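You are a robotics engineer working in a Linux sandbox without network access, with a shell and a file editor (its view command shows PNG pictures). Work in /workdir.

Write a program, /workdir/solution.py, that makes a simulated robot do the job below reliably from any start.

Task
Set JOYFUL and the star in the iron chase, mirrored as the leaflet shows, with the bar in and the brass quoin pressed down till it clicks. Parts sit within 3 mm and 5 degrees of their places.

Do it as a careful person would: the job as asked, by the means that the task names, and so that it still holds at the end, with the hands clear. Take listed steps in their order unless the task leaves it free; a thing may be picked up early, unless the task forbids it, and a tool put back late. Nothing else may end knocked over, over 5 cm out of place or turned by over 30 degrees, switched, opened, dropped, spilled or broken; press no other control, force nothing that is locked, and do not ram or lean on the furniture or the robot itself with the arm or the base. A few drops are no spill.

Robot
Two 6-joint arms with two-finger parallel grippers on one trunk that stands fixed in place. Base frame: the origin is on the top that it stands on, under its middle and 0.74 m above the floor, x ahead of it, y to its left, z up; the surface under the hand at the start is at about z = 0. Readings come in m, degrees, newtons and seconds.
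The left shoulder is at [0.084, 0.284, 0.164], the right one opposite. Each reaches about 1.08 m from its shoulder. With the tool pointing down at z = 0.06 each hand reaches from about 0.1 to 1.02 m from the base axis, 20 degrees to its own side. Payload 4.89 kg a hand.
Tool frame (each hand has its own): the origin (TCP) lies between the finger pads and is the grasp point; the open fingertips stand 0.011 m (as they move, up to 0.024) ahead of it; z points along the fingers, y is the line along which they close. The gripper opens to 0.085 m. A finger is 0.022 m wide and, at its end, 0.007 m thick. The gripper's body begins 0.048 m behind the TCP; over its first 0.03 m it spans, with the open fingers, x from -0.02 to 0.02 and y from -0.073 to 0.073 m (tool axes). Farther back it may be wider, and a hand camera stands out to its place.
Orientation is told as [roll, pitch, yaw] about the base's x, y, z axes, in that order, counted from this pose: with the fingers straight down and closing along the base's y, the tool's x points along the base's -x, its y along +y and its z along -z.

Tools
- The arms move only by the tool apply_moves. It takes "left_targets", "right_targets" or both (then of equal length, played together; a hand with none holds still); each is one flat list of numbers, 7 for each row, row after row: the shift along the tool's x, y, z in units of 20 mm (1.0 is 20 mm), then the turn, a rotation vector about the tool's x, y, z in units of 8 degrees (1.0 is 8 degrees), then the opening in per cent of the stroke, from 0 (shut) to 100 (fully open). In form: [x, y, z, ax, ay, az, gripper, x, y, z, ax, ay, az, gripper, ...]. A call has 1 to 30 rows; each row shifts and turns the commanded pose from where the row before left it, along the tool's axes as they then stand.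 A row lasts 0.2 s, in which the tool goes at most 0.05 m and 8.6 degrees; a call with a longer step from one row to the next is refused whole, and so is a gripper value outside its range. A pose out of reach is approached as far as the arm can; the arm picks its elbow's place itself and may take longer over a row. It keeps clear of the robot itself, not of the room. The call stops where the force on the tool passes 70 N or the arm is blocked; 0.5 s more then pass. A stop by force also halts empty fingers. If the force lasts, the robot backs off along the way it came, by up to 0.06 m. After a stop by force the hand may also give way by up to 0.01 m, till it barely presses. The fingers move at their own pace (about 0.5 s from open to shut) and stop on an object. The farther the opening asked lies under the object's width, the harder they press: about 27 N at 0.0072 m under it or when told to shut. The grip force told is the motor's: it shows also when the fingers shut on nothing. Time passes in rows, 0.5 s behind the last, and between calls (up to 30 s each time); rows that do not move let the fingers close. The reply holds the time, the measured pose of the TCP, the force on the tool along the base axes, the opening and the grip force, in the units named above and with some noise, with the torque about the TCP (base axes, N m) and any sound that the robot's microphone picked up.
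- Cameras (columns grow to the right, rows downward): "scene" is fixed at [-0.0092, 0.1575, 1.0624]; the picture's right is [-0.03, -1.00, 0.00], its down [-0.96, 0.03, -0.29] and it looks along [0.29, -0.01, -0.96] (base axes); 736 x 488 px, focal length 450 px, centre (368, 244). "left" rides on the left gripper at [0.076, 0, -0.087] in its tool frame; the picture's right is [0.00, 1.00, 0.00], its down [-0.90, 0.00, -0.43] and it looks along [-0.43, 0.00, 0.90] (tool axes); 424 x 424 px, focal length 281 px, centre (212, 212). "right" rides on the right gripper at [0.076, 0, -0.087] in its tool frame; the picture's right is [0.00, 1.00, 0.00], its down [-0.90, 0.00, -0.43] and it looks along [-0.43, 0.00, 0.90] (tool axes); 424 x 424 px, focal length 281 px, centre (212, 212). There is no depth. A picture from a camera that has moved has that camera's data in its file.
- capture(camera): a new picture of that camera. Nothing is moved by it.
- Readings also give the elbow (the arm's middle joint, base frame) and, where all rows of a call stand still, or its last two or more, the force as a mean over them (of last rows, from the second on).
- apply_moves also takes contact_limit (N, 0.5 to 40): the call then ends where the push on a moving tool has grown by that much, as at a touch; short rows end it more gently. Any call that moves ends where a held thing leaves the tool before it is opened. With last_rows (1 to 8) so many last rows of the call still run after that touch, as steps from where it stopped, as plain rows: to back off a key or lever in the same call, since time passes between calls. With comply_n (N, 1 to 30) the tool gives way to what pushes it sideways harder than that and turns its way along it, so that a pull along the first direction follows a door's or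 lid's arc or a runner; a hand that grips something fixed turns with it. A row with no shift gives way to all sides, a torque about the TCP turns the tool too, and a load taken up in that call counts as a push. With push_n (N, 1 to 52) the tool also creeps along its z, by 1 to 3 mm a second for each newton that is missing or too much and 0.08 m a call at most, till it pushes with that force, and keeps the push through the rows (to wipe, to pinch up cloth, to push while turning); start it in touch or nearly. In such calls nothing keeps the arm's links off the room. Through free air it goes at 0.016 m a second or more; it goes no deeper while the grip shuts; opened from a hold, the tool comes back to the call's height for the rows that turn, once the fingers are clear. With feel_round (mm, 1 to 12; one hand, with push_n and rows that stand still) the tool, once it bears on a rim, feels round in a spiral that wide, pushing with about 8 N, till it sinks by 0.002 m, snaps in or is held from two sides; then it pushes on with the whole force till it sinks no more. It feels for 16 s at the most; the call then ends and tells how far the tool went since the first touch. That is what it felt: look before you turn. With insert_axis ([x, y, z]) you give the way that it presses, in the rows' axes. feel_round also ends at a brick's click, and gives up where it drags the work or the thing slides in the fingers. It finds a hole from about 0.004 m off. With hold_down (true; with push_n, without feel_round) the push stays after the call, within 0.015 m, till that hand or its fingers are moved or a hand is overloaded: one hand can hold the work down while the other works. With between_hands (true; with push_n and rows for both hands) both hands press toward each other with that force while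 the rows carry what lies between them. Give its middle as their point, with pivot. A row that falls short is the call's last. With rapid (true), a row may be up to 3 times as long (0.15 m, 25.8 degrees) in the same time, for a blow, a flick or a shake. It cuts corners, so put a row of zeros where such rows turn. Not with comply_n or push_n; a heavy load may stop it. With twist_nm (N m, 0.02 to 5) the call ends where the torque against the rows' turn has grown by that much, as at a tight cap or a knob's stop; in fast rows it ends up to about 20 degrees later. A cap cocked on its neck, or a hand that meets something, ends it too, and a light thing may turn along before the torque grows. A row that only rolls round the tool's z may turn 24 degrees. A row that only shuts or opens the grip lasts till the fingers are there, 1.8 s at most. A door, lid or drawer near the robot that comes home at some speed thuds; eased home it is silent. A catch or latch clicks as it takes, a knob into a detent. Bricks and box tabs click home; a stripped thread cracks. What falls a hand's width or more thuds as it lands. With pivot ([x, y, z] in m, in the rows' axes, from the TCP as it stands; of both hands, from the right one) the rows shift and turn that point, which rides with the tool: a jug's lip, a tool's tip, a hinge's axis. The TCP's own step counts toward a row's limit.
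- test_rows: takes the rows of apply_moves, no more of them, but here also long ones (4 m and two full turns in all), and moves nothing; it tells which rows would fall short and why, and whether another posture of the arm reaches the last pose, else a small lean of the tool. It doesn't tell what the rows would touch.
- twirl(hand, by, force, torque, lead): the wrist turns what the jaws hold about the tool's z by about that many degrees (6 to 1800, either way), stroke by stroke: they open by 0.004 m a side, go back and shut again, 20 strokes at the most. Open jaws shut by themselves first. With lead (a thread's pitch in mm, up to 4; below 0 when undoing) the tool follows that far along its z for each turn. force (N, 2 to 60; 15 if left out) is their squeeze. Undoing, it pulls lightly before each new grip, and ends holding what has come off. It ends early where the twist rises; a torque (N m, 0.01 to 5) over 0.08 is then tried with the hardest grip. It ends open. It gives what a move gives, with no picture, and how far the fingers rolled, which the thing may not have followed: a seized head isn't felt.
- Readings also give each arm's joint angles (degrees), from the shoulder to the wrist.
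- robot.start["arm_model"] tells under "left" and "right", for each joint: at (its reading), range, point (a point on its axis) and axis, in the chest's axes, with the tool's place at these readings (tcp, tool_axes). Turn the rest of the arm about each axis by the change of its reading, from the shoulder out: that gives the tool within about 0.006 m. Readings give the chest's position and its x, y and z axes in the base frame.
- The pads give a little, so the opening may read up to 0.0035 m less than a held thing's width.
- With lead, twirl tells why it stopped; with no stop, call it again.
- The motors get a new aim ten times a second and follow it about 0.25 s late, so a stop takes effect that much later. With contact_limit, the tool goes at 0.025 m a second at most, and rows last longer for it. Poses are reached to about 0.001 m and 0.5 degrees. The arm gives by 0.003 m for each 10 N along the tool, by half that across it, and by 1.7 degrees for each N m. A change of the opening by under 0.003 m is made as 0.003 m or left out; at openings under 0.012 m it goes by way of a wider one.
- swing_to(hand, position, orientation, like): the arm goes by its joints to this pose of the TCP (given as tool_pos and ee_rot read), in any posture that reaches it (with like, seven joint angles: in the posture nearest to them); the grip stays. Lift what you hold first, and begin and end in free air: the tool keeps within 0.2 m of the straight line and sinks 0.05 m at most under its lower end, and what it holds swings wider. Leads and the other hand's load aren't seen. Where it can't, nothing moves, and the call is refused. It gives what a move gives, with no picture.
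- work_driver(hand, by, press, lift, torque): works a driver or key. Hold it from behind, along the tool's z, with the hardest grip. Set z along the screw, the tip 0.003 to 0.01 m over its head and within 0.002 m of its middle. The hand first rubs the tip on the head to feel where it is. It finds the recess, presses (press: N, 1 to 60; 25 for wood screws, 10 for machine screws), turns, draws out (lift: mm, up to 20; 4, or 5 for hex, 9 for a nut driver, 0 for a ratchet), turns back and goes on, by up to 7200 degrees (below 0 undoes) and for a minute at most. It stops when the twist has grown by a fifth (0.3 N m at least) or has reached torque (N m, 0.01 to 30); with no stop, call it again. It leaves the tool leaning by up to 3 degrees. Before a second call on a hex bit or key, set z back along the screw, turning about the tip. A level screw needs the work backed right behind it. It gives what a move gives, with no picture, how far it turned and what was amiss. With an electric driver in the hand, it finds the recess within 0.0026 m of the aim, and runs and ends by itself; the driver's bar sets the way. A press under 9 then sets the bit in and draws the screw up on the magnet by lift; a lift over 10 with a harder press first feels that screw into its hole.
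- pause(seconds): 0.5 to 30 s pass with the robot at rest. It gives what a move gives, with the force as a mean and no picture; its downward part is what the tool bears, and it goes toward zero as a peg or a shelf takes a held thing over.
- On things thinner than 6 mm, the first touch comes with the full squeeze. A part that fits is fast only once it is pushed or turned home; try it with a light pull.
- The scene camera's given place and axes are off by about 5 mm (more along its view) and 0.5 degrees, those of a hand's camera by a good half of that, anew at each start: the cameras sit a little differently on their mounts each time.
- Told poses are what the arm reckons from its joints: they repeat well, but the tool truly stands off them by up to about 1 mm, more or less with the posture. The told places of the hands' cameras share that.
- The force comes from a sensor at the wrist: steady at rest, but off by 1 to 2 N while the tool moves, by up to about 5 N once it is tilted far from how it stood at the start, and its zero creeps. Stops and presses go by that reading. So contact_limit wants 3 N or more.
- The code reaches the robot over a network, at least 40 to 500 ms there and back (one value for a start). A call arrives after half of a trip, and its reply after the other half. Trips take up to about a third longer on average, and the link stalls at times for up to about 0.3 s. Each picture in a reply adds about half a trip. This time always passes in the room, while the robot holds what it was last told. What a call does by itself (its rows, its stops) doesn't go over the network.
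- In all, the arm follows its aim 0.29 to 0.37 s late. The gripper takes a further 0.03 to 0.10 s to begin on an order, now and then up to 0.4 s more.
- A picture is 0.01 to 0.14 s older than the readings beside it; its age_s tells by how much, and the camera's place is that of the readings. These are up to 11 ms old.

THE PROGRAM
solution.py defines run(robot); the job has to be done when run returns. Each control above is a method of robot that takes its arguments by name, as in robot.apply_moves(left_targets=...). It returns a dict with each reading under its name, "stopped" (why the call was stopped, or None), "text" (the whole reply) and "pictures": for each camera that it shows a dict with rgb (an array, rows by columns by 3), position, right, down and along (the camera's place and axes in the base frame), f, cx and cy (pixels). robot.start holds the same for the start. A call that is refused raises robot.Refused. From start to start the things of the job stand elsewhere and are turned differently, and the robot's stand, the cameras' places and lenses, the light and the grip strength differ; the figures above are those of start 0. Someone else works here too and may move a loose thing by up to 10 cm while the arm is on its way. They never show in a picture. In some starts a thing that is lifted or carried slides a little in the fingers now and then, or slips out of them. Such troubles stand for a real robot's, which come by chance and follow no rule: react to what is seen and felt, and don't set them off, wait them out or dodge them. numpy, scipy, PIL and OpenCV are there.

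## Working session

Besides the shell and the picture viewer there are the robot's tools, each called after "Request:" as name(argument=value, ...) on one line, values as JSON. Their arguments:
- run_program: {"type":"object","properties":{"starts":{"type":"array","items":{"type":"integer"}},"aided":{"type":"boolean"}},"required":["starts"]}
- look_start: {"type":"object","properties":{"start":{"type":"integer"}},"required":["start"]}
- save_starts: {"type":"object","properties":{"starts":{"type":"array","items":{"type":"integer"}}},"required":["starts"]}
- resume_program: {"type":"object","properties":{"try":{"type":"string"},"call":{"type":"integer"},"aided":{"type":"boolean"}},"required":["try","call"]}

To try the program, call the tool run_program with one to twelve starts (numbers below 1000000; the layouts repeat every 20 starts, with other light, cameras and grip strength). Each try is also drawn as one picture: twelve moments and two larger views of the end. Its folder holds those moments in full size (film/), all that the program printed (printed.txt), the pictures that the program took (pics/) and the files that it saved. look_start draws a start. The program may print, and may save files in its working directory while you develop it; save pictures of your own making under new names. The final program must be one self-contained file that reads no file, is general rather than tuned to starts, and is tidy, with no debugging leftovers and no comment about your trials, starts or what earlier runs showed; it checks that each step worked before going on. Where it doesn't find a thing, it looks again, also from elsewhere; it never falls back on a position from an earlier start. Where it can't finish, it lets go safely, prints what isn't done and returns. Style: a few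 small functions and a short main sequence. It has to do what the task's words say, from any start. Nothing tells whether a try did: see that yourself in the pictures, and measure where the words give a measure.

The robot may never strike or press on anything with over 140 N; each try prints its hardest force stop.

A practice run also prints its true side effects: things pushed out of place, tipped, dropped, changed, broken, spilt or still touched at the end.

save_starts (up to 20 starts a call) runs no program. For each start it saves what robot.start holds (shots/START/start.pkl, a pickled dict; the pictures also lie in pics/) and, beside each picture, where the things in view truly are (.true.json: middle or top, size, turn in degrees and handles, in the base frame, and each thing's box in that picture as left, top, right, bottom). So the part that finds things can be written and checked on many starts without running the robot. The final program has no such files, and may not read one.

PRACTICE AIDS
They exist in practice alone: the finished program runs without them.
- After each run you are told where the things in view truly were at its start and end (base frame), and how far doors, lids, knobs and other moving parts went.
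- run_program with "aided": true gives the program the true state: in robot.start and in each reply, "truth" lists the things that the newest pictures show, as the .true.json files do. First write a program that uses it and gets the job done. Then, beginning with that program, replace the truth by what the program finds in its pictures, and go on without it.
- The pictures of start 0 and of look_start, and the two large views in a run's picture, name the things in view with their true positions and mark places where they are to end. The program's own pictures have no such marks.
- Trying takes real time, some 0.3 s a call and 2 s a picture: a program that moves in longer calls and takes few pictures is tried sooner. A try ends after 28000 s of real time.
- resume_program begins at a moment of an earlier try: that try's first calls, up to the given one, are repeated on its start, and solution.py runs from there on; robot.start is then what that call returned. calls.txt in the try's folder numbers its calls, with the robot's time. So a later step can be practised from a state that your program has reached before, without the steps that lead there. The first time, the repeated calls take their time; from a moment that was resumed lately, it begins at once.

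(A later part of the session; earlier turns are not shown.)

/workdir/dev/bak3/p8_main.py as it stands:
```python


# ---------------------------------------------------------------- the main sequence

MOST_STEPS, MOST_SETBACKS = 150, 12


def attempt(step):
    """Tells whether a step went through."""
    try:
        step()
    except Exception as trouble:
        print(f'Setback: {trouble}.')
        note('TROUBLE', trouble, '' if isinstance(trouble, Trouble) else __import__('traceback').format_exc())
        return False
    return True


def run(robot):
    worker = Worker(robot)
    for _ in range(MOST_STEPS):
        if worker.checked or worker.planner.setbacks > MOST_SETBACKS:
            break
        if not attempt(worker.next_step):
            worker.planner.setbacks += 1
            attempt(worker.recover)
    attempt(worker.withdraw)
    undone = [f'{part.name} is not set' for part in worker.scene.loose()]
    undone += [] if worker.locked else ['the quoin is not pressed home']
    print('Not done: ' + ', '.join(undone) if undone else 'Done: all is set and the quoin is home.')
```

```bash
cd /workdir/dev; cat p5_arm.py p6_plan.py
```

```text
# ---------------------------------------------------------------- the arms

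OPEN = 85


def pointing(at, yaw=0, pitch=0):
    """Tool pose with the fingers down, pitched and then turned about the vertical."""
    return pose(at, yaw * Z) @ pose(turn=(180 + pitch) * Y)


class Arm:
    """One arm with its gripper and camera."""

    def __init__(self, robot, side):
        self.robot, self.side, self.outward = robot, side, 1 if side == 'left' else -1
        self.shoulder = 1000 * np.add(robot.start['arm_model'][side]['point'][0],
                                      robot.start['chest position'])
        self.clicked = False
        self.read(robot.start)
        self.aim, self.opening = self.tool, OPEN
        self.mount = between(self.tool, camera_pose(robot.start['pictures'][side]))
        self.measured = False
        self.parking = pointing((560, self.outward * 286, 450))
        self.other_arm = [(10, -self.outward * 215, 100), (155, -self.outward * 490, 660)]

    def read(self, reply):
        """Takes in the readings of a reply, and listens for the click of the quoin."""
        turn = Rotation.from_euler('xyz', reply[self.side + '_ee_rot'], degrees=True)
        self.tool = pose(np.multiply(reply[self.side + '_tool_pos'], 1000),
                         turn.as_rotvec(degrees=True)) @ pointing((0, 0, 0))
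        self.gap = reply[self.side + '_finger_gap'] * 1000
        self.force, self.reply = np.array(reply[self.side + '_contact_force']), reply
        heard = [line for line in reply['text'].splitlines() if line.startswith('heard')]
        self.clicked |= any(word in line for line in heard for word in ('snap', 'click'))
        if heard: note('HEARD', heard)

    def look(self):
        """A view from the hand's camera, once the arm has come to rest."""
        self.read(self.robot.pause(seconds=0.5))
        if differ(self.aim, self.tool, 2, 2):
            self.aim = self.tool
        picture = self.robot.capture(camera=self.side)['pictures'][self.side]
        return View(picture, self.tool @ self.mount, make_hand(self.gap, self.tool))

    def wrist(self, at, along):
        """For a tool at this point and direction: wrist, wrist's axis and normal of the arm."""
        centre = at - 242 * along
        x, y, _ = centre - self.shoulder
        pan = np.arctan2(y, x) + self.outward * np.arcsin(134 / max(np.hypot(x, y), 134))
        across = np.array([-np.sin(pan), np.cos(pan), 0])
        return centre, unit(np.cross(across, along)), across

    def roll(self, tool):
        """How far the last joint is turned at this pose of the tool."""
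        _, axis, _ = self.wrist(tool[:3, 3], tool[:3, 2])
        return np.degrees(np.arctan2(-axis @ tool[:3, 1], axis @ tool[:3, 0]))

    def wrist_joints(self, tool):
        """Points in the wrist's housings, or None where the arm cannot hold this pose well."""
        centre, axis, across = self.wrist(tool[:3, 3], tool[:3, 2])
        elbow_side = centre + 100 * axis + self.outward * 134 * across
        if (np.linalg.norm((centre - self.shoulder)[:2]) < 190 or abs(self.roll(tool)) > 168
                or not 160 < np.linalg.norm(elbow_side - self.shoulder) < 795
                or abs(across @ tool[:3, 2]) > 0.9):
            return None
        return np.array([centre, centre + 100 * axis, elbow_side, centre + 70 * tool[:3, 2]])

    def path(self, start, goal, step=40, bow=0):
        """Poses along a line, with the last joint going the way that its range allows."""
        rolls = self.roll(start), self.roll(goal)
        count = int(1 + max((np.linalg.norm(goal[:3, 3] - start[:3, 3]) + 3 * abs(bow)) / step,
                            (abs(rolls[1] - rolls[0]) + angle(start[:3, 2], goal[:3, 2])) / 8))
        while True:
            poses = []
            for share in np.linspace(0, 1, count + 1):
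                frame = shifted(start + (goal - start) * share, 4 * share * (1 - share) * bow * X)
                along = unit(frame[:3, 2])
                _, axis, _ = self.wrist(frame[:3, 3], along)
                x = rotate(pose(turn=along * np.interp(share, (0, 1), rolls)), axis)
                frame[:3, :3] = np.c_[x, np.cross(along, x), along]
                poses.append(frame)
            poses = np.array(poses)
            turns = np.linalg.norm(turn_of(between(poses[:-1], poses[1:])), axis=1)
            if turns.max() < 8.3 or count > 90:
                return list(poses[1:])
            count += 1 + count // 8

    def rows(self, poses):
        """The robot's rows of steps that lead from the present aim through the poses."""
        steps = between(np.array([self.aim] + poses[:-1]), np.array(poses))
        opening = np.full(len(poses), self.opening / OPEN * 100)
        rows = np.c_[steps[:, :3, 3] / 20, turn_of(steps) / 8, opening]
        return {self.side + '_targets': rows.ravel().tolist()}

    def reaches(self, poses):
        """Whether the robot itself finds these poses, taken in turn, in reach."""
        sparse = poses[::-1][::1 + len(poses) // 29][::-1]
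        try:
            return 'fall short' not in self.robot.test_rows(**self.rows(sparse))['text']
        except self.robot.Refused:
            return False

    def play(self, poses, **options):
        """Goes through the poses, one to a row. Tells whether it got there unhindered."""
        for first in range(0, len(poses), 30):
            chunk = poses[first:first + 30]
            try:
                self.read(self.robot.apply_moves(**self.rows(chunk), **options))
            except self.robot.Refused as refusal:
                raise Trouble(f'a move was refused: {refusal}')
            self.aim = chunk[-1]
            if self.reply['stopped'] or differ(self.aim, self.tool, 5, 3):
                note('SHORT', between(self.aim, self.tool)[:3, 3], self.force, self.reply['stopped'] or [l for l in self.reply['text'].split('\n') if not l.startswith(('left', 'right', 'chest', 'time'))])
                self.aim = self.tool
                return False
        return True

    def move(self, goal, step=40, rest=0, **options):
        return self.play(self.path(self.aim, goal, step) + [goal] * rest, **options)

    def steer(self, goal, step=4, **options):
        """Moves as near to a pose as the motors' steps of 1 mm and half a degree allow."""
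        turn, shift = turn_of(goal @ np.linalg.inv(self.tool)), (goal - self.tool)[:3, 3]
        change = np.r_[np.round(shift), np.round(2 * turn) / 2 * (np.abs(turn) > 0.6)]
        return self.move(nudged(self.aim, change), step, 1, **options)

    def push(self, force, by=0 * X):
        """Bears down with a force while it shifts. Tells whether the hand kept its height."""
        kept = self.play([shifted(self.aim, by * i / 8) for i in range(1, 9)], push_n=force)
        self.aim = self.tool
        return kept

    def grip(self, opening):
        self.opening = float(np.clip(opening, 0, OPEN))
        self.play([self.aim])


# ---------------------------------------------------------------- planning

# A way to hold a part: its pose in the tool's frame and its width between the pads.
Grasp = namedtuple('Grasp', 'hold width cost')
Transfer = namedtuple('Transfer', 'arm grasp opening goal')
# How far back the hand begins an approach, and how high it lifts a part before it carries it.
APPROACH, HOVER = 45, 32
# How far ahead of the trunk both hands can lean furthest in every direction.
HANDY_REACH = 310


@lru_cache(None)
def hand_skin(gap):
    """Points on the hand in the tool's frame, and the margin that each is to keep."""
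    boxes = make_hand(gap).boxes + WRIST_BOXES
    points = np.concatenate([box_skin(box, 4 if box[1][2] > 0 else 14) for box in boxes])
    return points, np.clip((tip_ahead(gap) - 20 - points[:, 2]) / 8, 0, 10)


def breadth(part, hold):
    """How much room a part that is held in this way takes between the pads."""
    return np.abs(hold[1, :3]) @ np.ptp(part.skin, axis=0)


@lru_cache(None)
def grasps(part, loose):
    """Ways to hold a part by two opposite faces, square on or aslant, by the rim or deeply.

    Loose ones take it far off its middle, or with the pads askew to its faces.
    """
    found = []
    for axis, sign, turn in product(np.flatnonzero(part.size < 60), (1, -1), range(0, 360, 15)):
        y = sign * BASE_AXES[axis]
        z = rotate(pose(turn=turn * y), BASE_AXES[axis - 1])
        x, ways_in = np.cross(y, z), part.half / (np.abs(z) + 1e-9)
        middle, entered = ways_in.min(), ways_in.argmin()
        aside = np.diag(part.size)[3 - axis - entered] / 4.5 if loose else 2.5 * x
        depths = ((min(middle, 20), 0), (7, 1), (5, 2))[:2 if loose else 3]
        for (depth, cost), shift, skew in product(depths, (0, 1, -1),
                                                  (0, 10, -10, 20, -20) if loose else (0,)):
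            tool, ahead = np.eye(4), depth - middle - tip_ahead(part.size[axis])
            tool[:3] = np.c_[x, y, z, ahead * z + shift * aside]
            hold = nudged(np.linalg.inv(tool), (0, 0, 0, skew, 0, 0))
            cost += np.linalg.norm(shift * aside) / 8 + abs(skew) / 4
            found.append(Grasp(hold, breadth(part, hold), cost))
    return found


def backed(tool, by):
    return tool @ pose(-by * Z)


def raised(tool, height):
    return shifted(tool, max(0, height - tool[2, 3]) * Z)


class Planner:
    """Finds grasps, free spots and ways among the things of a scene."""

    def __init__(self, scene):
        self.scene, self.setbacks, self.dice = scene, 0, np.random.default_rng(0)

    def room(self, arm, tool, gaps, part=None):
        """How much room the hand has at a pose with these openings; below 0 it cannot be there."""
        joints = arm.wrist_joints(tool)
        if joints is None:
            return -1
        points, margins = map(np.concatenate, zip(*[hand_skin(round(gap)) for gap in gaps]))
        points = np.r_[place(tool, points), joints]
        distances = np.minimum(self.scene.clearance(points, part),
                               box_distance(points, arm.other_arm))
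        return (distances - np.r_[margins, 72, 72, 72, 55]).min()

    def way(self, arm, start, goal, gap, part=None, hold=None):
        """Poses that lead up, across and down to the goal, as low as is free, or None."""
        def free(tool):
            return self.room(arm, tool, [gap], part) > 3 and (
                hold is None or self.scene.clearance(place(tool @ hold, part.skin), part).min() > 5)

        step = 35 if hold is None else 18
        for height, bow in product((0, 90, 115, 160, 230, 320, 400), (0, 50, -50, 120, -120)):
            first, last = raised(start, height), raised(goal, height)
            across = arm.path(first, last, step, bow)
            if len(across) < 90 and all(map(free, across[::-1])):
                up = arm.path(start, first, step) + [first] * 2 if first[2, 3] > start[2, 3] else []
                down = [last] * 2 + arm.path(last, goal, step) if last[2, 3] > goal[2, 3] else []
                return up + across + down
        return None

    def spots(self, part, count=3):
        """The roomiest places on the board, where a part can be put down for a new grip."""
        grid = np.array(list(product(range(-60, 81, 20), range(-220, 221, 20), [200.])))
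        points, found = place(self.scene.board.pose, grid), []
        taken = np.concatenate([place(thing.pose, box_skin(thing.boxes[0], 10))
                                for thing in self.scene.hiding() if thing is not part])
        space = np.linalg.norm(points[:, None, :2] - taken[:, :2], axis=2).min(1)
        bare = np.array([np.sum(np.linalg.norm((self.scene.bare_mat - point)[:, :2], axis=1) < 30)
                         for point in points])
        score = (np.minimum(space, 65) + 80 * bare / bare.max()
                 - np.abs(points[:, 0] - HANDY_REACH) / 8 - np.abs(points[:, 1]) / 20)
        for point in points[np.argsort(-score)]:
            if len(found) < count and all(np.linalg.norm(point - other) > 50 for other in found):
                found.append(point)
        return [point * (1, 1, 0) + BOARD[2] * Z for point in found]

    def rests(self, part, rolls):
        """Poses on free spots in which a part is so many rolls from face up."""
        turns = pose(turn=stances(part)[rolls])
        for spot, stance, yaw in product(self.spots(part), turns, (0, 180, 90, -90)):
            frame = pose(spot, (heading(self.scene.board.pose) + yaw) * Z) @ stance
            frame = shifted(frame, -rotate(frame, part.skin)[:, 2].min() * Z)
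            points = place(frame, part.skin)
            handy = abs(frame[0, 2]) < 0.5 or part.name == 'bar'
            if (handy and self.scene.level(points).min() > 1
                    and self.scene.clearance(points + 8 * Z, part).min() > 7):
                yield frame

    def slide(self, part):
        """The shortest free shift along the board that gets a part well clear of the others."""
        others = [thing for thing in self.scene.hiding() if thing is not part]
        others.append(self.scene.leaflet)
        points, middle = place(part.pose, part.skin[::3]) + 2 * Z, part.pose[None, :3, 3]
        least = min(0, self.scene.clearance(points, part).min()) - 1.5
        wanted = distance_to(others, middle)[0] + 25
        for length, yaw in product(range(30, 141, 10), range(0, 360, 15)):
            step = rotate(pose(turn=(heading(self.scene.chase.pose) + yaw) * Z), length * X)
            if distance_to(others, middle + step)[0] > wanted and all(
                    self.scene.clearance(points + share * step, part).min() > least
                    for share in np.linspace(0, 1, length // 8)):
                return step
        return None

    def transfers(self, arm, part, goals, loose):
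        """Ways for an arm to take a part to one of the goals, the better ones first.

        After repeated setbacks the order is stirred up, so that other ways get their turn.
        """
        options, found, openings = [], [], {}
        along = np.array([grasp.hold[2, :3] for grasp in grasps(part, loose)])
        for goal in goals:
            leans = np.array([angle(rotate(frame, along), -Z) for frame in (part.pose, goal)])
            for i in np.flatnonzero(leans.max(0) < 65):
                grasp = grasps(part, loose)[i]
                stir = 3 * max(0, self.setbacks - 1) * self.dice.random()
                options.append((grasp.cost + leans[:, i].sum() / 15 + stir, i, grasp, goal))
        for cost, i, grasp, goal in sorted(options, key=lambda option: option[0]):
            while found and found[0][0] < cost:
                yield found.pop(0)[1]
            tool, end = (frame @ np.linalg.inv(grasp.hold) for frame in (part.pose, goal))
            if i not in openings:
                openings[i] = self.opening(arm, tool, grasp.width, part)
            opening, room = openings[i]
            end_room = room > 0.5 and self.room(arm, end, [grasp.width], part)
            if end_room > 0.3:
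                cost += max(0, 4 - room) + max(0, 2 - end_room) + (grasp.width + 14 - opening) / 6
                cost += abs(arm.roll(tool) - arm.roll(end)) / 300
                cost += max(0, abs(arm.roll(end)) - 140) / 15
                found.append((cost, Transfer(arm, grasp, opening, goal)))
                found.sort(key=lambda item: item[0])
        yield from (transfer for _, transfer in found)

    def opening(self, arm, tool, width, part):
        """How wide the fingers can come down around a part, and the room that they then have."""
        for opening in (width + 14, width + 10, width + 7):
            room = self.room(arm, tool, [opening], part)
            if room > 3:
                break
        return opening, min(room, self.room(arm, tool, [width], part))
```

```bash
cd /workdir/dev; cat p7_work.py p8_main.py
```

```text
# ---------------------------------------------------------------- the work

# Points across the table that are looked at in turn while the board is not in sight.
SCAN_POINTS = np.array([(300, 0, 0), (300, -250, 0), (300, 250, 0)])
# Where the tool stands over the chase, with yaw and pitch, while its camera is measured.
MOUNT_VIEWS = [((0, 45, 90), -90, 0), ((40, -20, 70), 0, 20), ((0, 45, 90), 0, 0),
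               ((0, -45, 90), 90, 0), ((10, 0, 110), 45, 10), ((10, 0, 110), -45, 10)]


def note(*args):
    pass


class Worker:
    """Both arms at work on a scene. One of them moves while the other is parked."""

    def __init__(self, robot):
        self.robot, self.scene = robot, Scene()
        self.planner = Planner(self.scene)
        self.arms = [Arm(robot, side) for side in ('right', 'left')]
        self.held, self.hold, self.views, self.surveys = None, None, [], 0
        self.closed_up, self.locked, self.checked = set(), False, False

    @property
    def arm(self):
        return self.arms[0]

    # ------------------------------------------------------------ moving

    def try_travel(self, goal):
        """Goes to a pose if there is a free way within reach."""
        gap = self.arm.gap if self.held else self.arm.opening
        way = self.planner.way(self.arm, self.arm.aim, goal, gap, self.held, self.hold)
        if way is None or not self.arm.reaches(way):
            note('no way', self.arm.side, goal[:3, 3], way is None)
            return False
        if not self.arm.play(way + [goal] * 2):
            raise Trouble(f'the {self.arm.side} arm was stopped: {self.arm.reply["stopped"]}')
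        return True

    def travel(self, goal):
        if not self.try_travel(goal):
            raise Trouble(f'the {self.arm.side} arm finds no free way')

    def use(self, arm):
        """Makes an arm the working one, once the other is parked."""
        if arm is not self.arm:
            self.travel(self.arm.parking)
            self.arms.reverse()

    # ------------------------------------------------------------ looking

    def look_down(self, point):
        """A view from high over this point of the table, or None where the arm cannot get there."""
        for back, height in ((0, 385), (40, 370), (90, 340)):
            tool = pointing((0, 0, 0), 0, 25)
            tool = shifted(tool, np.add(point, (-back, 0, height)) - (tool @ self.arm.mount)[:3, 3])
            if self.planner.room(self.arm, tool, [OPEN]) > 3 and self.try_travel(tool):
                return self.arm.look()
        return None

    def find_workplace(self):
        """Raises both arms and finds board, leaflet and chase, scanning the table if need be."""
        scene, scan = self.scene, cycle(SCAN_POINTS)
        for arm in self.arms:
            if not (arm.move(raised(arm.aim, 400)) and arm.move(arm.parking)):
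                raise Trouble(f'the {arm.side} arm cannot be raised')
        picture = self.robot.capture(camera='scene')['pictures']['scene']
        middle = mat_middle(View(picture, camera_pose(picture)))
        for arm, ahead in product(self.arms[:], (110, 100, 110, 80, 130, 60)):
            self.use(arm)
            view = self.look_down((next(scan) if middle is None else middle) + ahead * X)
            if view:
                if scene.find_board(view) and scene.find_leaflet(view) and scene.find_chase(view):
                    return
                middle = mat_middle(view)
        raise Trouble('board, leaflet and chase are not all to be seen')

    def measure_camera(self, arm):
        """Finds how the camera sits on a hand, by looking at the chase from several sides."""
        self.use(arm)
        chase, views = self.scene.chase, []
        for at, yaw, pitch in MOUNT_VIEWS:
            if len(views) < 4 and self.try_travel(pointing(chase.pose[:3, 3] + at, yaw, pitch)):
                views.append(arm.look())
        mount, quality = fit_mount(views, chase, arm.mount) if len(views) > 2 else (None, 0)
        note('mount', arm.side, quality, chase.pose[:3, 3], heading(chase.pose))
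        if quality < 0.82:
            self.scene.chase.pose = None
            raise Trouble(f'the {arm.side} camera could not be measured')
        arm.mount, arm.measured = mount, True
        chase.pose[2, 3] = BOARD[2] + PLATE

    def survey(self):
        """Looks over the whole board from above, with the other arm too if need be."""
        scene, views, self.views = self.scene, self.views, []
        scene.forget_loose()
        for arm in self.arms[:]:
            self.use(arm)
            arm.grip(OPEN)
            self.surveys += 1
            ahead = (110, 60, 10)[self.surveys % 3 - 1]
            points = scene.board.pose[:3, 3] + [(ahead, y * arm.outward, 0) for y in (170, 0, -170)]
            fresh = [view for view in map(self.look_down, points) if view]
            fresh.sort(key=lambda view: abs(view.eye[1] - scene.board.pose[1, 3]))
            if fresh:
                scene.review(fresh, views)
                if not scene.is_stale():
                    return
            views = fresh + views
        raise Trouble('not all that is needed next is to be seen')

    def measure(self, chase=True):
        """Measures in one picture how the part sits in the fingers, and where the chase is."""
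        view, part, scene = self.arm.look(), self.held, self.scene
        part.pose = self.held_pose()
        if chase and not scene.follow_chase([view]):
            raise Trouble('the chase is not where it was')
        fit = fit_in_hand(view, part, scene.hiding())
        note('in hand', part.name, 'fit %.2f' % fit, 'moved', (between(self.arm.tool, part.pose) - self.hold)[:3, 3], turn_of(between(self.arm.tool, part.pose) @ np.linalg.inv(self.hold)))
        if fit < 0.4:
            raise Trouble(f'{part.name} cannot be made out in the fingers')
        self.hold = between(self.arm.tool, part.pose)

    # ------------------------------------------------------------ handling

    def held_pose(self):
        """Where the held part is, provided that it is still between the fingers."""
        if self.arm.gap < breadth(self.held, self.hold) - 6:
            raise Trouble(f'{self.held.name} has slipped out of the fingers')
        return self.arm.tool @ self.hold

    def tool_for(self, frame):
        return frame @ np.linalg.inv(self.hold)

    def plan(self, part, goals, loose=False):
        """The best transfer of a part to one of the goals that an arm really can make, or None."""
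        for arm in self.arms[:]:
            for _, transfer in zip(range(4), self.planner.transfers(arm, part, goals, loose)):
                self.use(arm)
                hold, width, _ = transfer.grasp
                tool, end = (frame @ np.linalg.inv(hold) for frame in (part.pose, transfer.goal))
                there = self.planner.way(arm, arm.aim, backed(tool, APPROACH), transfer.opening)
                over = there and self.planner.way(arm, shifted(tool, HOVER * Z),
                                                  shifted(end, HOVER * Z), width, part, hold)
                if over and arm.reaches(there + [tool] * 3 + over + [end]):
                    return transfer
                note('plan rejected', arm.side, tool[:3, 3], there is None, over is None)
        return None

    def pick(self, part, transfer):
        """Lifts a part, unless a look from near by shows that the grip has to be planned anew."""
        arm, (hold, width, _) = self.arm, transfer.grasp
        arm.grip(transfer.opening)
        self.travel(backed(part.pose @ np.linalg.inv(hold), APPROACH))
        self.views = [arm.look()]
        before = part.pose
        if not self.scene.confirm(self.views, part):
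            raise Trouble(f'{part.name} does not lie where it was seen')
        if part.seat is not None or differ(before, part.pose, 6, 8):
            return False
        self.views, tool = [], part.pose @ np.linalg.inv(hold)
        self.closed_up.discard(part.name)
        note('pick', part.name, 'rolls', rolls_needed(part, part.pose), arm.side, 'hold', hold[:3, 3], 'lean %.0f' % angle(tool[:3, 2], -Z), 'open %.0f' % transfer.opening, 'moved', (part.pose - before)[:3, 3], turn_of(between(before, part.pose)))
        if not (arm.move(backed(tool, 22), 8, 1) and arm.steer(tool, 3, contact_limit=6)):
            raise Trouble(f'the fingers touched something beside {part.name}')
        arm.grip(0)
        note('gap', arm.gap, width)
        self.held, self.hold = part, squared(between(arm.tool, part.pose))
        if not breadth(part, self.hold) - 4 < arm.gap < width + 1.5:
            self.let_go(transfer.opening)
            raise Trouble(f'the fingers did not close on {part.name}')
        if not arm.move(shifted(arm.aim, HOVER * Z), 8):
            raise Trouble(f'{part.name} did not come up')
        return True

    def let_go(self, opening):
        """Opens the fingers and draws them back."""
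        self.held.pose, self.held, self.hold = self.arm.tool @ self.hold, None, None
        self.arm.grip(opening)
        self.arm.move(backed(self.arm.aim, APPROACH), 8, 2)

    def lay(self, part, goal):
        """Puts the held part down on a free spot."""
        self.travel(self.tool_for(shifted(goal, HOVER * Z)))
        self.measure(chase=False)
        self.arm.steer(self.tool_for(shifted(goal, 5 * Z)), contact_limit=5)
        self.arm.steer(self.tool_for(shifted(goal, -1.5 * Z)), 1, contact_limit=4)
        self.let_go(self.arm.gap + 12)
        part.pose = goal

    def entry(self, target, height, wanted, beside=0):
        """The pose at a height over a target in the chase that leaves the held part most room.

        Room beyond the wanted counts no more; that to other parts counts as larger by `beside`.
        """
        part, scene = self.held, self.scene
        fingers = place(np.linalg.inv(self.hold), hand_skin(round(self.arm.gap))[0])
        points = place(shifted(target, height * Z), np.r_[part.skin, fingers])
        points = place(scene.chase.pose, points[points[:, 2] < BODY + 4])
        others = scene.seated()

        def badness(shift):
            at = points + rotate(scene.chase.pose, shift)
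            room = np.minimum(distance_to([scene.chase], at), distance_to(others, at) + beside)
            return np.log(np.mean(np.exp(-3 * np.minimum(room, wanted)))) + 0.02 * shift @ shift

        best, grid = np.zeros(3), np.array(list(product(range(-2, 3), range(-2, 3), [0])))
        for step in (1.5, 0.5, 0.15):
            best = min(best + step * grid, key=badness)
        return shifted(target, best + height * Z)

    def in_chase(self):
        """Pose of the held part in the frame of the chase."""
        return between(self.scene.chase.pose, self.held_pose())

    def steer_part(self, frame, step=2, **options):
        """Brings the held part to a pose in the chase. Tells whether nothing was in its way."""
        before = self.arm.force[2]
        free = self.arm.steer(self.tool_for(self.scene.chase.pose @ frame), step, **options)
        note('  steer', frame[:3, 3], 'err', (self.in_chase() - frame)[:3, 3], turn_of(between(frame, self.in_chase())), 'F', self.arm.force)
        return free and self.arm.force[2] - before < 4

    def align(self, frame, within):
        """Brings the foot of the held part over a pose, by tilting where a whole mm is too much."""
        self.steer_part(frame)
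        foot = -self.held.half[2] * Z
        for _ in range(5):
            miss = place(self.in_chase(), foot) - place(frame, foot)
            if (np.abs(miss[:2]) <= within).all():
                break
            miss = rotate(self.scene.chase.pose, miss * (np.abs(miss) > (*within, 99)))
            whole = np.round(miss) * (np.abs(miss) > 0.6)
            tilt = np.cross(Z, np.sign(miss) * (np.abs(miss) > 0.2)) / 2 * (not whole.any())
            self.arm.move(nudged(self.arm.aim, np.r_[-whole, tilt]), rest=1)
            note('  align', place(self.in_chase(), foot) - place(frame, foot), whole, tilt, 'F', self.arm.force)

    def sink(self, height, step=1.5):
        """Lowers the held part straight to a height in the chase, unless it meets something."""
        before, drop = self.arm.force[2], self.in_chase()[2, 3] - height
        self.arm.move(shifted(self.arm.aim, -drop * Z), step, 1, contact_limit=6)
        note('  sink', '%.1f' % height, self.in_chase()[:3, 3], 'F', self.arm.force)
        return self.in_chase()[2, 3] < height + 1.5 and self.arm.force[2] - before < 6

    def enter(self, target):
        """Lowers the held part by sight, first beside the other parts, then within the walls."""
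        name, floor = self.held.name, target[2, 3]
        within = {'quoin': (0.6, 0.3), 'bar': (0.7, 0.45)}.get(name, (0.7, 0.7))
        self.measure()
        self.align(shifted(self.entry(target, 14, 3.5), (HOVER - 5 - 14) * Z), (1, 1))
        if not self.sink(floor + 16, 2):
            return False
        for aside in (0 * X, 0.6 * Y, -0.6 * Y, 0.7 * X, -0.7 * X, 1.2 * Y, -1.2 * Y):
            self.measure()
            entry = self.entry(target, 4, 2, beside=name in TYPE)
            self.align(shifted(entry, aside + 10 * Z), within)
            if self.sink(floor + 6, 1) and self.sink(floor + 3):
                return True
        return False

    def insert(self, target):
        """Takes the held part to its place in the chase and lets it go there."""
        part, arm = self.held, self.arm
        self.travel(self.tool_for(self.scene.chase.pose @ shifted(target, HOVER * Z)))
        if not (self.enter(target) or self.enter(target)):
            raise Trouble(f'{part.name} does not go into its place')
        if part.name in TYPE:
            self.steer_part(shifted(target, 2.5 * Z), 1)
        self.sink(target[2, 3] - 0.5, 0.8)
        if self.in_chase()[2, 3] > target[2, 3] + 4:
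            raise Trouble(f'{part.name} does not go down to the floor')
        self.let_go(arm.gap + (6 if part.name == 'bar' else 10))
        if part.name != 'bar':
            return self.inspect(part)
        part.pose = self.scene.chase.pose @ place_in_chase(part)
        self.close_up(part)

    def inspect(self, part):
        """Checks by a look that a part which was just let go sits in its place."""
        views = [self.arm.look()]
        if not (self.scene.follow_chase(views) and self.scene.check_seat(views, part)):
            self.views = views
            raise Trouble(f'{part.name} does not sit in its place')

    def advance(self, part):
        """Moves a part into the chase, or else to where it can be gripped better."""
        way_in = overhang(part, between(self.scene.chase.pose, part.pose))
        if way_in and self.planner.setbacks % 3 < 2:
            self.drag(part, rotate(self.scene.chase.pose, way_in * Y))
        if rolls_needed(part, part.pose) == 0:
            turns = [turn for turn in alike(part) if (part.pose @ turn)[2, 2] > 0]
            part.pose = part.pose @ turns[0]
            targets = [release_in_chase(part) @ turn for turn in alike(part) if turn[2, 2] > 0]
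            transfer = self.plan(part, [self.scene.chase.pose @ target for target in targets])
            if transfer:
                target = between(self.scene.chase.pose, transfer.goal)
                return self.pick(part, transfer) and self.insert(target)
        return self.shift(part)

    def shift(self, part):
        """Moves a part to a free spot, and if it can be done rolls it nearer to face up."""
        rolls = rolls_needed(part, part.pose)
        for left, loose in [(rolls - 1, False), (rolls, False), (rolls, True)][rolls == 0:]:
            if loose and self.planner.setbacks % 3 < 2:
                self.drag(part, self.planner.slide(part))
            goals = [goal for goal in self.planner.rests(part, left)
                     if left < rolls or np.linalg.norm((goal - part.pose)[:3, 3]) > 25]
            transfer = self.plan(part, goals, loose)
            if transfer:
                self.planner.setbacks += 0.5 * (left == rolls)
                return self.pick(part, transfer) and self.lay(part, transfer.goal)
        raise Trouble(f'there is no way to grip {part.name}')

    def drag(self, part, step):
        """Slides a part by a step with shut fingers on its top, if it can be done."""
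        top = (*part.pose[:2, 3], place(part.pose, part.skin)[:, 2].max() + tip_ahead(0) + 2)
        tools = [pointing(top, heading(self.scene.chase.pose) + yaw) for yaw in (90, -90, 0, 180)]
        tool = None if step is None else self.stand_over(tools, 0)
        note('drag', part.name, step, tool is not None)
        if tool is None:
            return
        self.arm.steer(tool, 3, contact_limit=6)
        self.arm.push(5)
        for _ in range(6):
            if not self.arm.push(5, step / 6):
                break
        note('dragged', self.arm.tool[:3, 3] - tool[:3, 3], self.arm.force)
        raise Trouble(f'{part.name} had to be slid along')

    def stand_over(self, tools, gap):
        """Brings an empty hand over the first of these poses that has room. Gives that pose."""
        for arm, tool in product(self.arms[:], tools):
            if self.planner.room(arm, tool, [gap]) > 0.5:
                self.use(arm)
                arm.grip(gap)
                if self.try_travel(backed(tool, HOVER)):
                    return tool
        return None

    def in_the_way(self, part):
        """The set parts that have to be pushed up to the far wall before this one has room."""
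        *blocks, bar, quoin = self.scene.parts
        ahead = [bar] if part is quoin else []
        if part is bar:
            ahead = [block for block in blocks if (block.seat - place_in_chase(block))[0, 3] < -0.9]
        return [other for other in ahead if other.name not in self.closed_up]

    def close_up(self, part):
        """Squeezes a block, or bar and row, against the far wall."""
        scene, (x, y, _) = self.scene, place_in_chase(part)[:3, 3]
        near, far = x - part.half[0], INNER_X + WALL
        gap = far - near + 22
        frames = [pointing(((near + far) / 2, y + aside, 9.5 + tip_ahead(gap)), yaw)
                  for aside in (0, 8, -8, 50, -50, 65, -65) for yaw in (90, -90)
                  if abs(aside) < part.half[1]]
        tool = self.stand_over(scene.chase.pose @ frames, gap)
        for other in scene.lying() if tool is None else ():
            if distance_to([other], place(scene.chase.pose, [(far + 10, y, 5)])) < 25:
                return self.shift(other)
        self.closed_up.add(part.name)
        if tool is None:
            raise Trouble(f'no hand can get to {part.name}')
        arm, frame = self.arm, between(scene.chase.pose, tool)
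        if not scene.follow_chase([arm.look()]):
            raise Trouble('the chase is not where it was')
        arm.steer(backed(scene.chase.pose @ frame, 18))
        if not arm.steer(scene.chase.pose @ frame, 2, contact_limit=6):
            raise Trouble(f'the fingers do not get down beside {part.name}')
        for closer in (10, 17, 26):
            arm.grip(gap - closer)
        note('squeeze', part.name, arm.gap, arm.force, arm.reply[arm.side + '_grip_force'])
        squeezed = arm.gap
        arm.grip(gap - 10)
        arm.move(backed(arm.aim, APPROACH), 6, 2)
        if squeezed > far - near + 2.5:
            raise Trouble(f'{part.name} does not close up')
        part.seat = None
        self.inspect(part)
        if part.name == 'bar':
            self.feel_over(part)

    def feel_over(self, bar):
        """Checks with shut fingers that the bar stands no higher than it does on the floor."""
        over = place_in_chase(bar)[:3, 3] + (-3, 0, bar.half[2] + tip_ahead(0) + 2)
        tool = self.stand_over(self.scene.chase.pose @ [pointing(over, 90), pointing(over, -90)], 0)
        if tool is not None:
            self.arm.steer(backed(tool, 12))
            before = self.arm.force[2]
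            free = self.arm.steer(tool, 1.5, contact_limit=5) and self.arm.force[2] - before < 4
            note('feel', free, (self.arm.tool - tool)[:3, 3], self.arm.force[2] - before)
            self.arm.move(backed(self.arm.aim, APPROACH), 6)
            if not free:
                bar.seat = None
                raise Trouble('the bar does not lie on the floor')

    def press(self, quoin):
        """Presses on the quoin with shut fingers until it clicks."""
        top = place_in_chase(quoin)[:3, 3] + (0, 0, quoin.half[2] + tip_ahead(0))
        frames = [pointing(top + 5 * Z, yaw) for yaw in (0, 180, 90, -90)]
        tool = self.stand_over(self.scene.chase.pose @ frames, 0)
        if tool is None:
            raise Trouble('no hand can get to the quoin')
        arm = self.arm
        arm.steer(tool, 3, contact_limit=6)
        for force in (20, 35, 50):
            if not arm.clicked and arm.tool[2, 3] < tool[2, 3] + 2:
                arm.push(force)
                note('press', force, arm.tool[2, 3] - tip_ahead(0), arm.force, arm.clicked, arm.reply['stopped'])
        arm.move(backed(arm.aim, APPROACH), 6)
        self.locked = any(arm.clicked for arm in self.arms)
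        if not self.locked:
            quoin.seat = None
            raise Trouble('the quoin does not click')

    def recover(self):
        """Gets the hand empty and clear after a trouble, and forgets where the loose parts lie."""
        arm = self.arm
        arm.play([arm.aim])
        if self.held and arm.gap > 8:
            self.put_aside(self.held)
        self.held = self.hold = None
        self.closed_up.discard('bar')
        arm.move(raised(arm.aim, 120), 10)
        self.scene.forget_loose()

    def put_aside(self, part):
        """Puts the held part on a free spot, or where that fails on what is under it."""
        arm, rolls = self.arm, rolls_needed(part, self.arm.tool @ self.hold)
        arm.move(raised(arm.aim, 90), 8)
        goals = sorted(self.planner.rests(part, rolls), key=lambda goal: np.linalg.norm(
            turn_of(between(arm.tool @ self.hold, goal))))
        for goal in goals[:9]:
            tool = self.tool_for(goal)
            if (self.planner.room(arm, tool, [arm.gap], part) > 0
                    and self.try_travel(shifted(tool, HOVER * Z))):
                break
        arm.move(shifted(arm.aim, -(arm.tool @ self.hold)[2, 3] * Z), 1.5, contact_limit=6)
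        self.let_go(arm.gap + 10)

    def withdraw(self):
        """Leaves both hands open and clear of the work."""
        self.recover()
        self.arm.grip(OPEN)
        self.try_travel(self.arm.parking)

    def next_step(self):
        """Does what is due next."""
        scene, loose = self.scene, self.scene.loose()
        unmeasured = [arm for arm in self.arms if not arm.measured]
        strays = [part for part in scene.lying()[1:] if scene.on_chase(part)]
        if scene.chase.pose is None:
            self.find_workplace()
        elif unmeasured:
            self.measure_camera(unmeasured[-1])
        elif self.locked:
            self.checked = True
            self.survey()
        elif scene.is_stale():
            self.survey()
        elif not loose:
            self.press(scene.parts[-1])
        elif strays:
            self.shift(strays[0])
        elif self.in_the_way(loose[0]):
            self.close_up(self.in_the_way(loose[0])[0])
        else:
            self.advance(loose[0])
        self.planner.setbacks *= len(scene.loose()) >= len(loose)


# ---------------------------------------------------------------- the main sequence

# The count of setbacks begins anew with each part that is set.
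MOST_STEPS, MOST_SETBACKS = 150, 12


def attempt(step):
    """Tells whether a step went through."""
    try:
        step()
    except Exception as trouble:
        print(f'Setback: {trouble}.')
        note('TROUBLE', trouble, '' if isinstance(trouble, Trouble) else __import__('traceback').format_exc())
        return False
    return True


def run(robot):
    worker = Worker(robot)
    for _ in range(MOST_STEPS):
        if worker.checked or worker.planner.setbacks > MOST_SETBACKS:
            break
        if not attempt(worker.next_step):
            worker.planner.setbacks += 1
            attempt(worker.recover)
    attempt(worker.withdraw)
    undone = [f'{part.name} is not set' for part in worker.scene.loose()]
    undone += [] if worker.locked else ['the quoin is not pressed home']
    print('Not done: ' + ', '.join(undone) if undone else 'Done: all is set and the quoin is home.')
```

```bash
cd /workdir/dev; cat lg.sh; W=220 ./lg.sh '034_start313' | tail -90
```

```text
#!/bin/bash
# lg.sh pattern [grep regex]
for d in /workdir/runs/$1; do echo "== $(basename $d)"; grep -E "${2:-.}" $d/log.txt | sed 's/stopped in row [0-9]* ([a-z ]*): /STOP /; s/the force on the tool changed.*//; s/  */ /g; s/\[ /[/g; s/ \]/]/g' | cut -c1-${W:-190}; done
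1188 no way left [405.81 -192.18 286.47] False
1190 LOOK 77 look_down
1190 chase fit 0.79 938 [263.61 -25.68 13.54] 0.12
1190 SEAT J fit 0.90 score 0.90 238 [-0.05 0.28 0.01] free 0.90 [-0.16 0.27 -0.11] 0.6
1191 found star 0.73 [408. 112. 19.] -138/0 False
1191 found U 0.72 [222. 181. 19.] 6/0 False
1191 found Y 0.71 [230. 128. 19.] -53/0 False
1191 found L 0.70 [418. -171. 19.] -121/0 False
1197 found quoin 0.70 [341. 13. 19.] 5/0 False
1203 found bar 0.70 [403. -25. 18.] 0/0 False
1234 TROUBLE not all that is needed next is to be seen 
1250 LOOK 78 look_down
1252 LOOK 79 look_down
1254 LOOK 80 look_down
1254 chase fit 0.82 855 [263.73 -25.42 13.54] 0.01
1254 SEAT J fit 0.93 score 0.93 216 [-0.04 0.29 0.01] free 0.93 [-0.18 0.16 -0.38] 0.8
1254 found Y 0.90 [230. 128. 19.] -53/0 False
1255 found U 0.84 [222. 181. 19.] 6/0 False
1255 found F 0.75 [368. -113. 19.] 105/0 False
1256 found bar 0.85 [402. -25. 18.] 0/0 False
1257 found quoin 0.90 [340. 13. 19.] 5/0 False
1257 found star 0.95 [408. 112. 19.] -138/0 False
1257 found L 0.80 [418. -172. 16.] -121/0 False
1272 found O 0.45 [329. -102. 27.] 139/90 False
1284 LOOK 81 pick
1284 TROUBLE O does not lie where it was seen 
1289 LOOK 82 look_down
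1290 LOOK 83 look_down
1291 no way left [454.27 -193.16 286.47] False
1291 no way left [414.27 -193.16 271.47] False
1293 LOOK 84 look_down
1293 chase fit 0.79 903 [263.69 -25.68 13.54] 0.07
1293 SEAT J fit 0.90 score 0.90 238 [-0.08 0.31 0.01] free 0.90 [-0.15 0.28 -0.05] 0.4
1293 found Y 0.87 [229. 128. 19.] -53/0 False
1293 found star 0.82 [408. 112. 19.] -138/0 False
1293 found U 0.77 [222. 181. 19.] 6/0 False
1293 found L 0.73 [417. -172. 19.] -121/0 False
1296 found bar 0.90 [402. -26. 18.] -0/0 False
1296 found quoin 0.78 [340. 13. 19.] 5/0 False
1324 LOOK 85 look_down
1327 LOOK 86 look_down
1329 LOOK 87 look_down
1329 chase fit 0.87 988 [265.24 -24.85 13.55] 0.12
1329 SEAT J fit 0.88 score 0.88 250 [-0.05 0.45 0.01] free 0.88 [-0.21 0.38 -0.19] 0.7
1330 found Y 0.73 [230. 128. 19.] -53/0 False
1330 found U 0.73 [223. 181. 19.] 6/0 False
1333 found quoin 0.73 [340. 13. 19.] 5/0 False
1355 found star 0.66 [409. 113. 19.] -138/0 False
1355 found L 0.65 [418. -171. 19.] -121/0 False
1358 found bar 0.69 [403. -25. 18.] 0/0 False
1392 TROUBLE not all that is needed next is to be seen 
1406 LOOK 88 look_down
1408 LOOK 89 look_down
1410 LOOK 90 look_down
1411 chase fit 0.90 880 [265.16 -24.44 13.55] 0.11
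1411 SEAT J fit 0.92 score 0.92 216 [0.05 0.43 0.01] free 0.93 [-0.05 0.37 -0.25] 0.7
1411 found Y 0.91 [231. 129. 19.] -53/0 False
1411 found U 0.85 [223. 182. 19.] 6/0 False
1411 found F 0.75 [370. -111. 19.] 106/0 False
1413 found bar 0.84 [404. -24. 18.] 0/0 False
1414 found quoin 0.93 [342. 14. 19.] 5/0 False
1414 found star 0.94 [409. 113. 19.] -138/0 False
1414 found L 0.73 [419. -170. 19.] -121/0 False
1429 found O 0.46 [329. -100. 27.] 158/90 False
1441 LOOK 91 pick
1441 TROUBLE O does not lie where it was seen 
1445 LOOK 92 look_down
1447 LOOK 93 look_down
1449 LOOK 94 look_down
1449 chase fit 0.87 986 [265.35 -24.71 13.55] 0.08
1449 SEAT J fit 0.86 score 0.86 250 [-0.1 0.41 0.01] free 0.87 [-0.34 0.33 -0.23] 1.0
1449 found Y 0.90 [231. 128. 19.] -53/0 False
1449 found L 0.86 [419. -171. 19.] -120/0 False
1449 found star 0.83 [409. 112. 19.] -138/0 False
1449 found U 0.80 [223. 181. 19.] 6/0 False
1452 found bar 0.86 [403. -25. 18.] 0/0 False
1452 found quoin 0.77 [341. 14. 19.] 5/0 False
1481 LOOK 95 look_down
1484 LOOK 96 look_down
1484 no way left [405.78 -192.39 286.47] False
1486 LOOK 97 look_down
1486 chase fit 0.76 940 [263.71 -25.47 13.55] 0.13
1486 SEAT J fit 0.90 score 0.90 238 [0.05 0.32 0.01] free 0.91 [-0.13 0.3 0.06] 1.4
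1487 found L 0.78 [418. -171. 19.] -120/0 False
1487 found star 0.74 [408. 112. 19.] -137/0 False
1490 found bar 0.78 [403. -25. 18.] 0/0 False
1496 found U 0.69 [222. 181. 19.] 6/0 False
1496 found Y 0.67 [230. 128. 19.] -53/0 False
1497 found quoin 0.70 [341. 13. 19.] 6/0 False
1528 TROUBLE not all that is needed next is to be seen 
```

```bash
cd /workdir/dev; W=220 ./lg.sh '034_start317' | head -40; cat t10.py w2.py rec.py
```

```text
== 034_start317
 7 LOOK 0 look_down
 14 LOOK 1 measure_camera
 18 LOOK 2 measure_camera
 21 LOOK 3 measure_camera
 24 LOOK 4 measure_camera
 24 mount left 0.9963547995139733 [265.58 -75.81 13.55] -0.024102420824841795
 30 LOOK 5 measure_camera
 33 LOOK 6 measure_camera
 36 LOOK 7 measure_camera
 38 LOOK 8 measure_camera
 39 mount right 0.9923761118170267 [265.15 -74.72 13.53] 0.03274438742544811
 42 LOOK 9 look_down
 45 LOOK 10 look_down
 47 LOOK 11 look_down
 47 chase fit 0.79 785 [264.78 -74.73 13.5] -0.00
 48 found Y 0.84 [245. 70. 19.] 170/0 False
 48 found F 0.84 [362. -97. 19.] -1/0 False
 48 found star 0.80 [359. 37. 19.] -176/0 False
 48 found L 0.78 [422. -270. 19.] 57/0 False
 48 found U 0.77 [315. 175. 19.] 46/0 False
 48 found O 0.72 [408. -334. 19.] 106/0 False
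 53 found bar 0.94 [403. -75. 17.] -0/0 False
 53 found quoin 0.81 [312. 100. 19.] -0/0 False
 53 found J 0.77 [365. -27. 19.] -102/0 False
 59 LOOK 12 pick
 59 found J 0.96 [365. -27. 19.] -102/0 False
 59 pick J rolls 0 right hold [-0. 0. 26.65] lean 0 open 50 moved [0.21 0.36 0.01] [0. 0. -0.06]
 62 gap 36.0 36.0
 67 SHORT [-26.89 -12.56 1.53] [-0.2 0.6 0.3] STOP the held thing left the tool; the commanded pose is now the measured one
 67 TROUBLE a move was refused: row 1 steps farther than a row can; nothing moved 
 76 SHORT [-0.36 -0.14 -5.36] [-0.7 0.4 1.3] STOP 
 84 LOOK 13 look_down
 87 LOOK 14 look_down
 89 LOOK 15 look_down
 89 chase fit 0.85 785 [265.04 -74.6 13.5] -0.03
 95 found star 0.90 [359. 37. 19.] -176/0 False
 95 found F 0.87 [364. -97. 19.] 1/0 False
 95 found O 0.85 [408. -334. 19.] 108/0 False
 95 found Y 0.85 [245. 70. 19.] 170/0 False
from rec import *
# re-runs the finder on the survey views of recorded runs: t10.py run[:firstlook] ...
SC={}
L.note=lambda *a:SC.__setitem__(a[1],float(a[2])) if a[0]=='found' else None
for arg in sys.argv[1:]:
    run,_,only=arg.partition(':')
    R=load(run);i=1
    while i<len(R):
        if R[i]['tag']!='look_down' or R[i]['poses']['chase'] is None:i+=1;continue
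        j=i
        while j<len(R) and R[j]['tag']=='look_down' and R[j]['side']==R[i]['side'] and j<i+3:j+=1
        s=rscene(R[j-1]);s.forget_loose();V=[rview(r) for r in R[i:j]];V.sort(key=lambda v:abs(v.eye[1]-s.board.pose[1,3]))
        if s.loose() and (not only or str(i) in only.split(',')):
            t0=time.time();lost=s.loose();s.review(V,[])
            lost+=[p for p in s.loose() if p not in lost]
            print(run,i,*['%s:%s'%(p.name,'LOST' if p.pose is None else '%.2f/%.0f/%.0f/z%.0f'%(SC[p.name],heading(p.pose),angle(p.pose[:3,2],Z),p.pose[2,3])) for p in lost],'covered',[p.name for p in s.doubtful],'t %.0f'%(time.time()-t0))
            if only: sheet([draw(v,[p for p in s.parts if p.pose is not None],sc=3)[300:1000,200:1100] for v in V[:2]],2,f'/workdir/tmp/s_{run}_{i}.png')
        i=j
from rec import *
# usage: w2.py run:look ... : draws looks with the recorded poses
L.note=lambda *a:None
ims=[]
for a in sys.argv[1:]:
    run,i=a.split(':');r=load(run)[int(i)];v=rview(r);s=rscene(r)
    print(a,r['tag'],r['side'],r['gap'])
    ims.append(cv2.resize(draw(v,[p for p in s.parts if p.pose is not None],sc=2),None,fx=.7,fy=.7,interpolation=cv2.INTER_AREA))
sheet(ims,min(3,len(ims)))
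from dl import *
def load(run): return pickle.load(open(f'/workdir/runs/{run}/record.pkl','rb'))
def rview(r,corr=None):
    T=r['told'];pic=dict(rgb=r['rgb'],f=r['f'],cx=212,cy=212,position=T[:3,3]/1000,right=T[:3,0],down=T[:3,1],along=T[:3,2])
    return View(pic,T@(r['corr'] if corr is None else corr),make_hand(r['gap'],r['tool']))
def rscene(r):
    s=Scene()
    for t in [s.board,s.leaflet,s.chase,*s.parts]: t.pose=r['poses'][t.name]
    for p in s.parts: p.seat=r['seats'][p.name]
    return s
```

```bash
cd /workdir/dev; export OMP_NUM_THREADS=1; W=200 ./lg.sh '034_start313' 'TROUBLE|found O|pick|GREM|grem' | head -50; cat dl.py; cat x_gremlin.py
```

```text
== 034_start313
 50 found O 0.78 [441. -266. 19.] -64/22 False
 66 LOOK 12 pick
 66 pick J rolls 0 right hold [-0. 0. 26.65] lean 0 open 50 moved [0.55 -0.39 0.02] [0. 0. 0.25]
 74 GREMLIN dropped J [302.23 54.6 52.87] chase [265.35 -24.95 13.5]
 74 TROUBLE gremlin 
 84 found O 0.79 [440. -267. 18.] -65/22 False
 133 LOOK 16 pick
 141 LOOK 17 pick
 146 LOOK 18 pick
 146 pick J rolls 1 right hold [-0. 0. 26.29] lean 30 open 46 moved [0.12 0.04 0.02] [-0.01 -0.28 0.]
 154 TROUBLE the right arm was stopped: STOP the held thing left the tool; the commanded pose is now the measured one 
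 169 found O 0.78 [441. -266. 19.] -64/22 False
 202 LOOK 22 pick
 202 TROUBLE J does not lie where it was seen 
 217 found O 0.81 [441. -266. 17.] -65/22 False
 258 LOOK 26 pick
 262 LOOK 27 pick
 263 pick J rolls 1 right hold [0. 0. 28.29] lean 30 open 50 moved [-0. -0.03 0.02] [0. -0.09 -0.]
 289 LOOK 29 pick
 289 pick J rolls 0 right hold [2.5 0. 26.65] lean 0 open 50 moved [0.01 1.16 0.01] [0.01 0. 0.19]
 324 LOOK 33 pick
 324 found O 0.91 [440. -267. 20.] -65/22 False
 324 pick O rolls 0 right hold [-0. 0. 26.65] lean 22 open 50 moved [-0.59 -0.34 2.49] [0.44 -0.65 -0.19]
 334 GREMLIN dropped O [282.36 -82.7 56.07] chase [264.81 -24.8 13.51]
 334 TROUBLE gremlin 
 369 found O 0.42 [330. -104. 24.] 93/90 False
 387 LOOK 37 pick
 387 TROUBLE O does not lie where it was seen 
 692 found O 0.44 [342. 18. 24.] -85/90 False
 707 LOOK 44 pick
 708 TROUBLE O does not lie where it was seen 
 819 found O 0.36 [329. -104. 23.] -87/90 False
 838 LOOK 51 pick
 839 TROUBLE O does not lie where it was seen 
 948 TROUBLE not all that is needed next is to be seen 
 983 found O 0.48 [344. -101. 27.] 160/90 False
 993 LOOK 61 pick
 993 TROUBLE O does not lie where it was seen 
1101 TROUBLE not all that is needed next is to be seen 
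1138 found O 0.47 [329. -100. 26.] -168/90 False
1149 LOOK 71 pick
1149 TROUBLE O does not lie where it was seen 
1234 TROUBLE not all that is needed next is to be seen 
1272 found O 0.45 [329. -102. 27.] 139/90 False
1284 LOOK 81 pick
1284 TROUBLE O does not lie where it was seen 
1392 TROUBLE not all that is needed next is to be seen 
1429 found O 0.46 [329. -100. 27.] 158/90 False
1441 LOOK 91 pick
import sys,glob,pickle,json,time,re
src=''.join(open(f).read() for f in sorted(glob.glob('/workdir/dev/p[1-9]_*.py')))
import os
if open('/workdir/tmp/_lib.py').read()!=src:
    open(f'/workdir/tmp/_lib{os.getpid()}','w').write(src);os.replace(f'/workdir/tmp/_lib{os.getpid()}','/workdir/tmp/_lib.py')
sys.path.insert(0,'/workdir/tmp')
from _lib import *
import _lib
np.set_printoptions(suppress=True,linewidth=200,precision=2)
def truth(s):
    T={}
    for c in('scene','left','right'):
        for t in json.load(open(f'/workdir/shots/{s%20}/pics/000_{c}.true.json'))['things']:
            n=t['name'];k=n.split()[1].upper() if n.startswith('letter ') else 'star' if 'star' in n else n.split()[-1];T[k]=t
    return T
def mkview(o,corr=np.eye(4)):
    tool=camera_pose(o['pic'])@np.linalg.inv(o['mount'])
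    return View(o['pic'],camera_pose(o['pic'])@corr,make_hand(o['gap'],tool))
def draw(view,things,sc=2,boxes=(),crop=None):
    im=cv2.resize(view.rgb[:,:,::-1].astype('u1'),None,fx=sc,fy=sc,interpolation=cv2.INTER_CUBIC)
    for t in things:
        if t.pose is None or not len(t.edges):continue
        P,n,off,w=match_edges(view,t,1.5,[view.hand]+[k for k in things if k.pose is not None and k.name!='hand'])
        for p,o,k in zip(view.project(P),off,w):
            cv2.circle(im,tuple(((p+.5)*sc*8-4).round().astype(int)),8,(0,255,0) if k>.2 and abs(o)<.7 else (0,0,255) if k>.2 else (255,0,255),-1,cv2.LINE_AA,3)
    for t in boxes:
        for b in t.boxes:
            uv=view.project(place(t.pose,corners(b)));h=cv2.convexHull(np.clip((uv+.5)*sc,-9e3,9e3).astype('i4'));cv2.polylines(im,[h],True,(255,255,0),1)
    if im.shape[0]==im.shape[1]: im=im[::-1,::-1].copy()
    return im
def sheet(ims,cols,out='/workdir/tmp/a.png'):
    h=max(i.shape[0] for i in ims);w=max(i.shape[1] for i in ims)
    ims=[cv2.copyMakeBorder(i,0,h-i.shape[0],0,w-i.shape[1],0) for i in ims]
    ims=ims+[ims[0]*0]*(-len(ims)%cols);cv2.imwrite(out,np.vstack([np.hstack(ims[i:i+cols]) for i in range(0,len(ims),cols)]))
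def runview(run,name,corr=np.eye(4),gap=85):
    f=f'/workdir/runs/{run}/pics/{name}';j=json.load(open(f+'.json'));pic=dict(j);pic['rgb']=cv2.imread(f+'.png')[:,:,::-1]
    return pic
import _lib as L


DROP, TURN_BAR = 0.2, 0.5
MOST_SETBACKS = 12
_run2 = run


def run(robot):
    rng = np.random.default_rng(int(robot.start['pictures']['scene']['rgb'].sum()))
    travel, advance, state = Worker.try_travel, Worker.advance, dict(turn='bar' if rng.random() < TURN_BAR else 'quoin', drops=0, safe=False)

    def try_travel(self, goal):
        if self.held and not state['safe'] and state['drops'] < 4 and rng.random() < DROP * (2 if self.held.name in ('bar', 'quoin') else 1):
            arm = self.arm
            way = self.planner.way(arm, arm.aim, goal, arm.gap, self.held, self.hold)
            if way and arm.reaches(way):
                state['drops'] += 1
                way += [goal] * 3
                k = max(1, int(rng.random() ** 0.5 * (len(way) - 2)))
                arm.play(way[:k]); arm.opening = arm.gap + 12; arm.play(way[k:k + 2]); arm.grip(0)
                note('GREMLIN dropped', self.held.name, (arm.tool @ self.hold)[:3, 3], 'chase', self.scene.chase.pose[:3, 3])
                raise Trouble('gremlin')
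        return travel(self, goal)

    def adv(self, part):
        if part.name == state['turn'] and rolls_needed(part, part.pose) == 0:
            state['turn'], state['safe'] = False, True
            try:
                for r in (1, 2)[:1 + (part.name == 'bar')]:
                    tr = self.plan(part, list(self.planner.rests(part, r)))
                    if not (tr and self.pick(part, tr)): break
                    self.lay(part, tr.goal)
                    note('GREMLIN rolled', part.name, r)
            finally:
                state['safe'] = False
            raise Trouble('gremlin')
        return advance(self, part)
    Worker.try_travel, Worker.advance = try_travel, adv
    _run2(robot)
```

```bash
cd /workdir/dev; export OMP_NUM_THREADS=1; python w2.py 034_start313:81 034_start313:91 034_start313:90
```

```text
034_start313:81 pick left 43.9
034_start313:91 pick right 44.900000000000006
034_start313:90 look_down right 85.2
```

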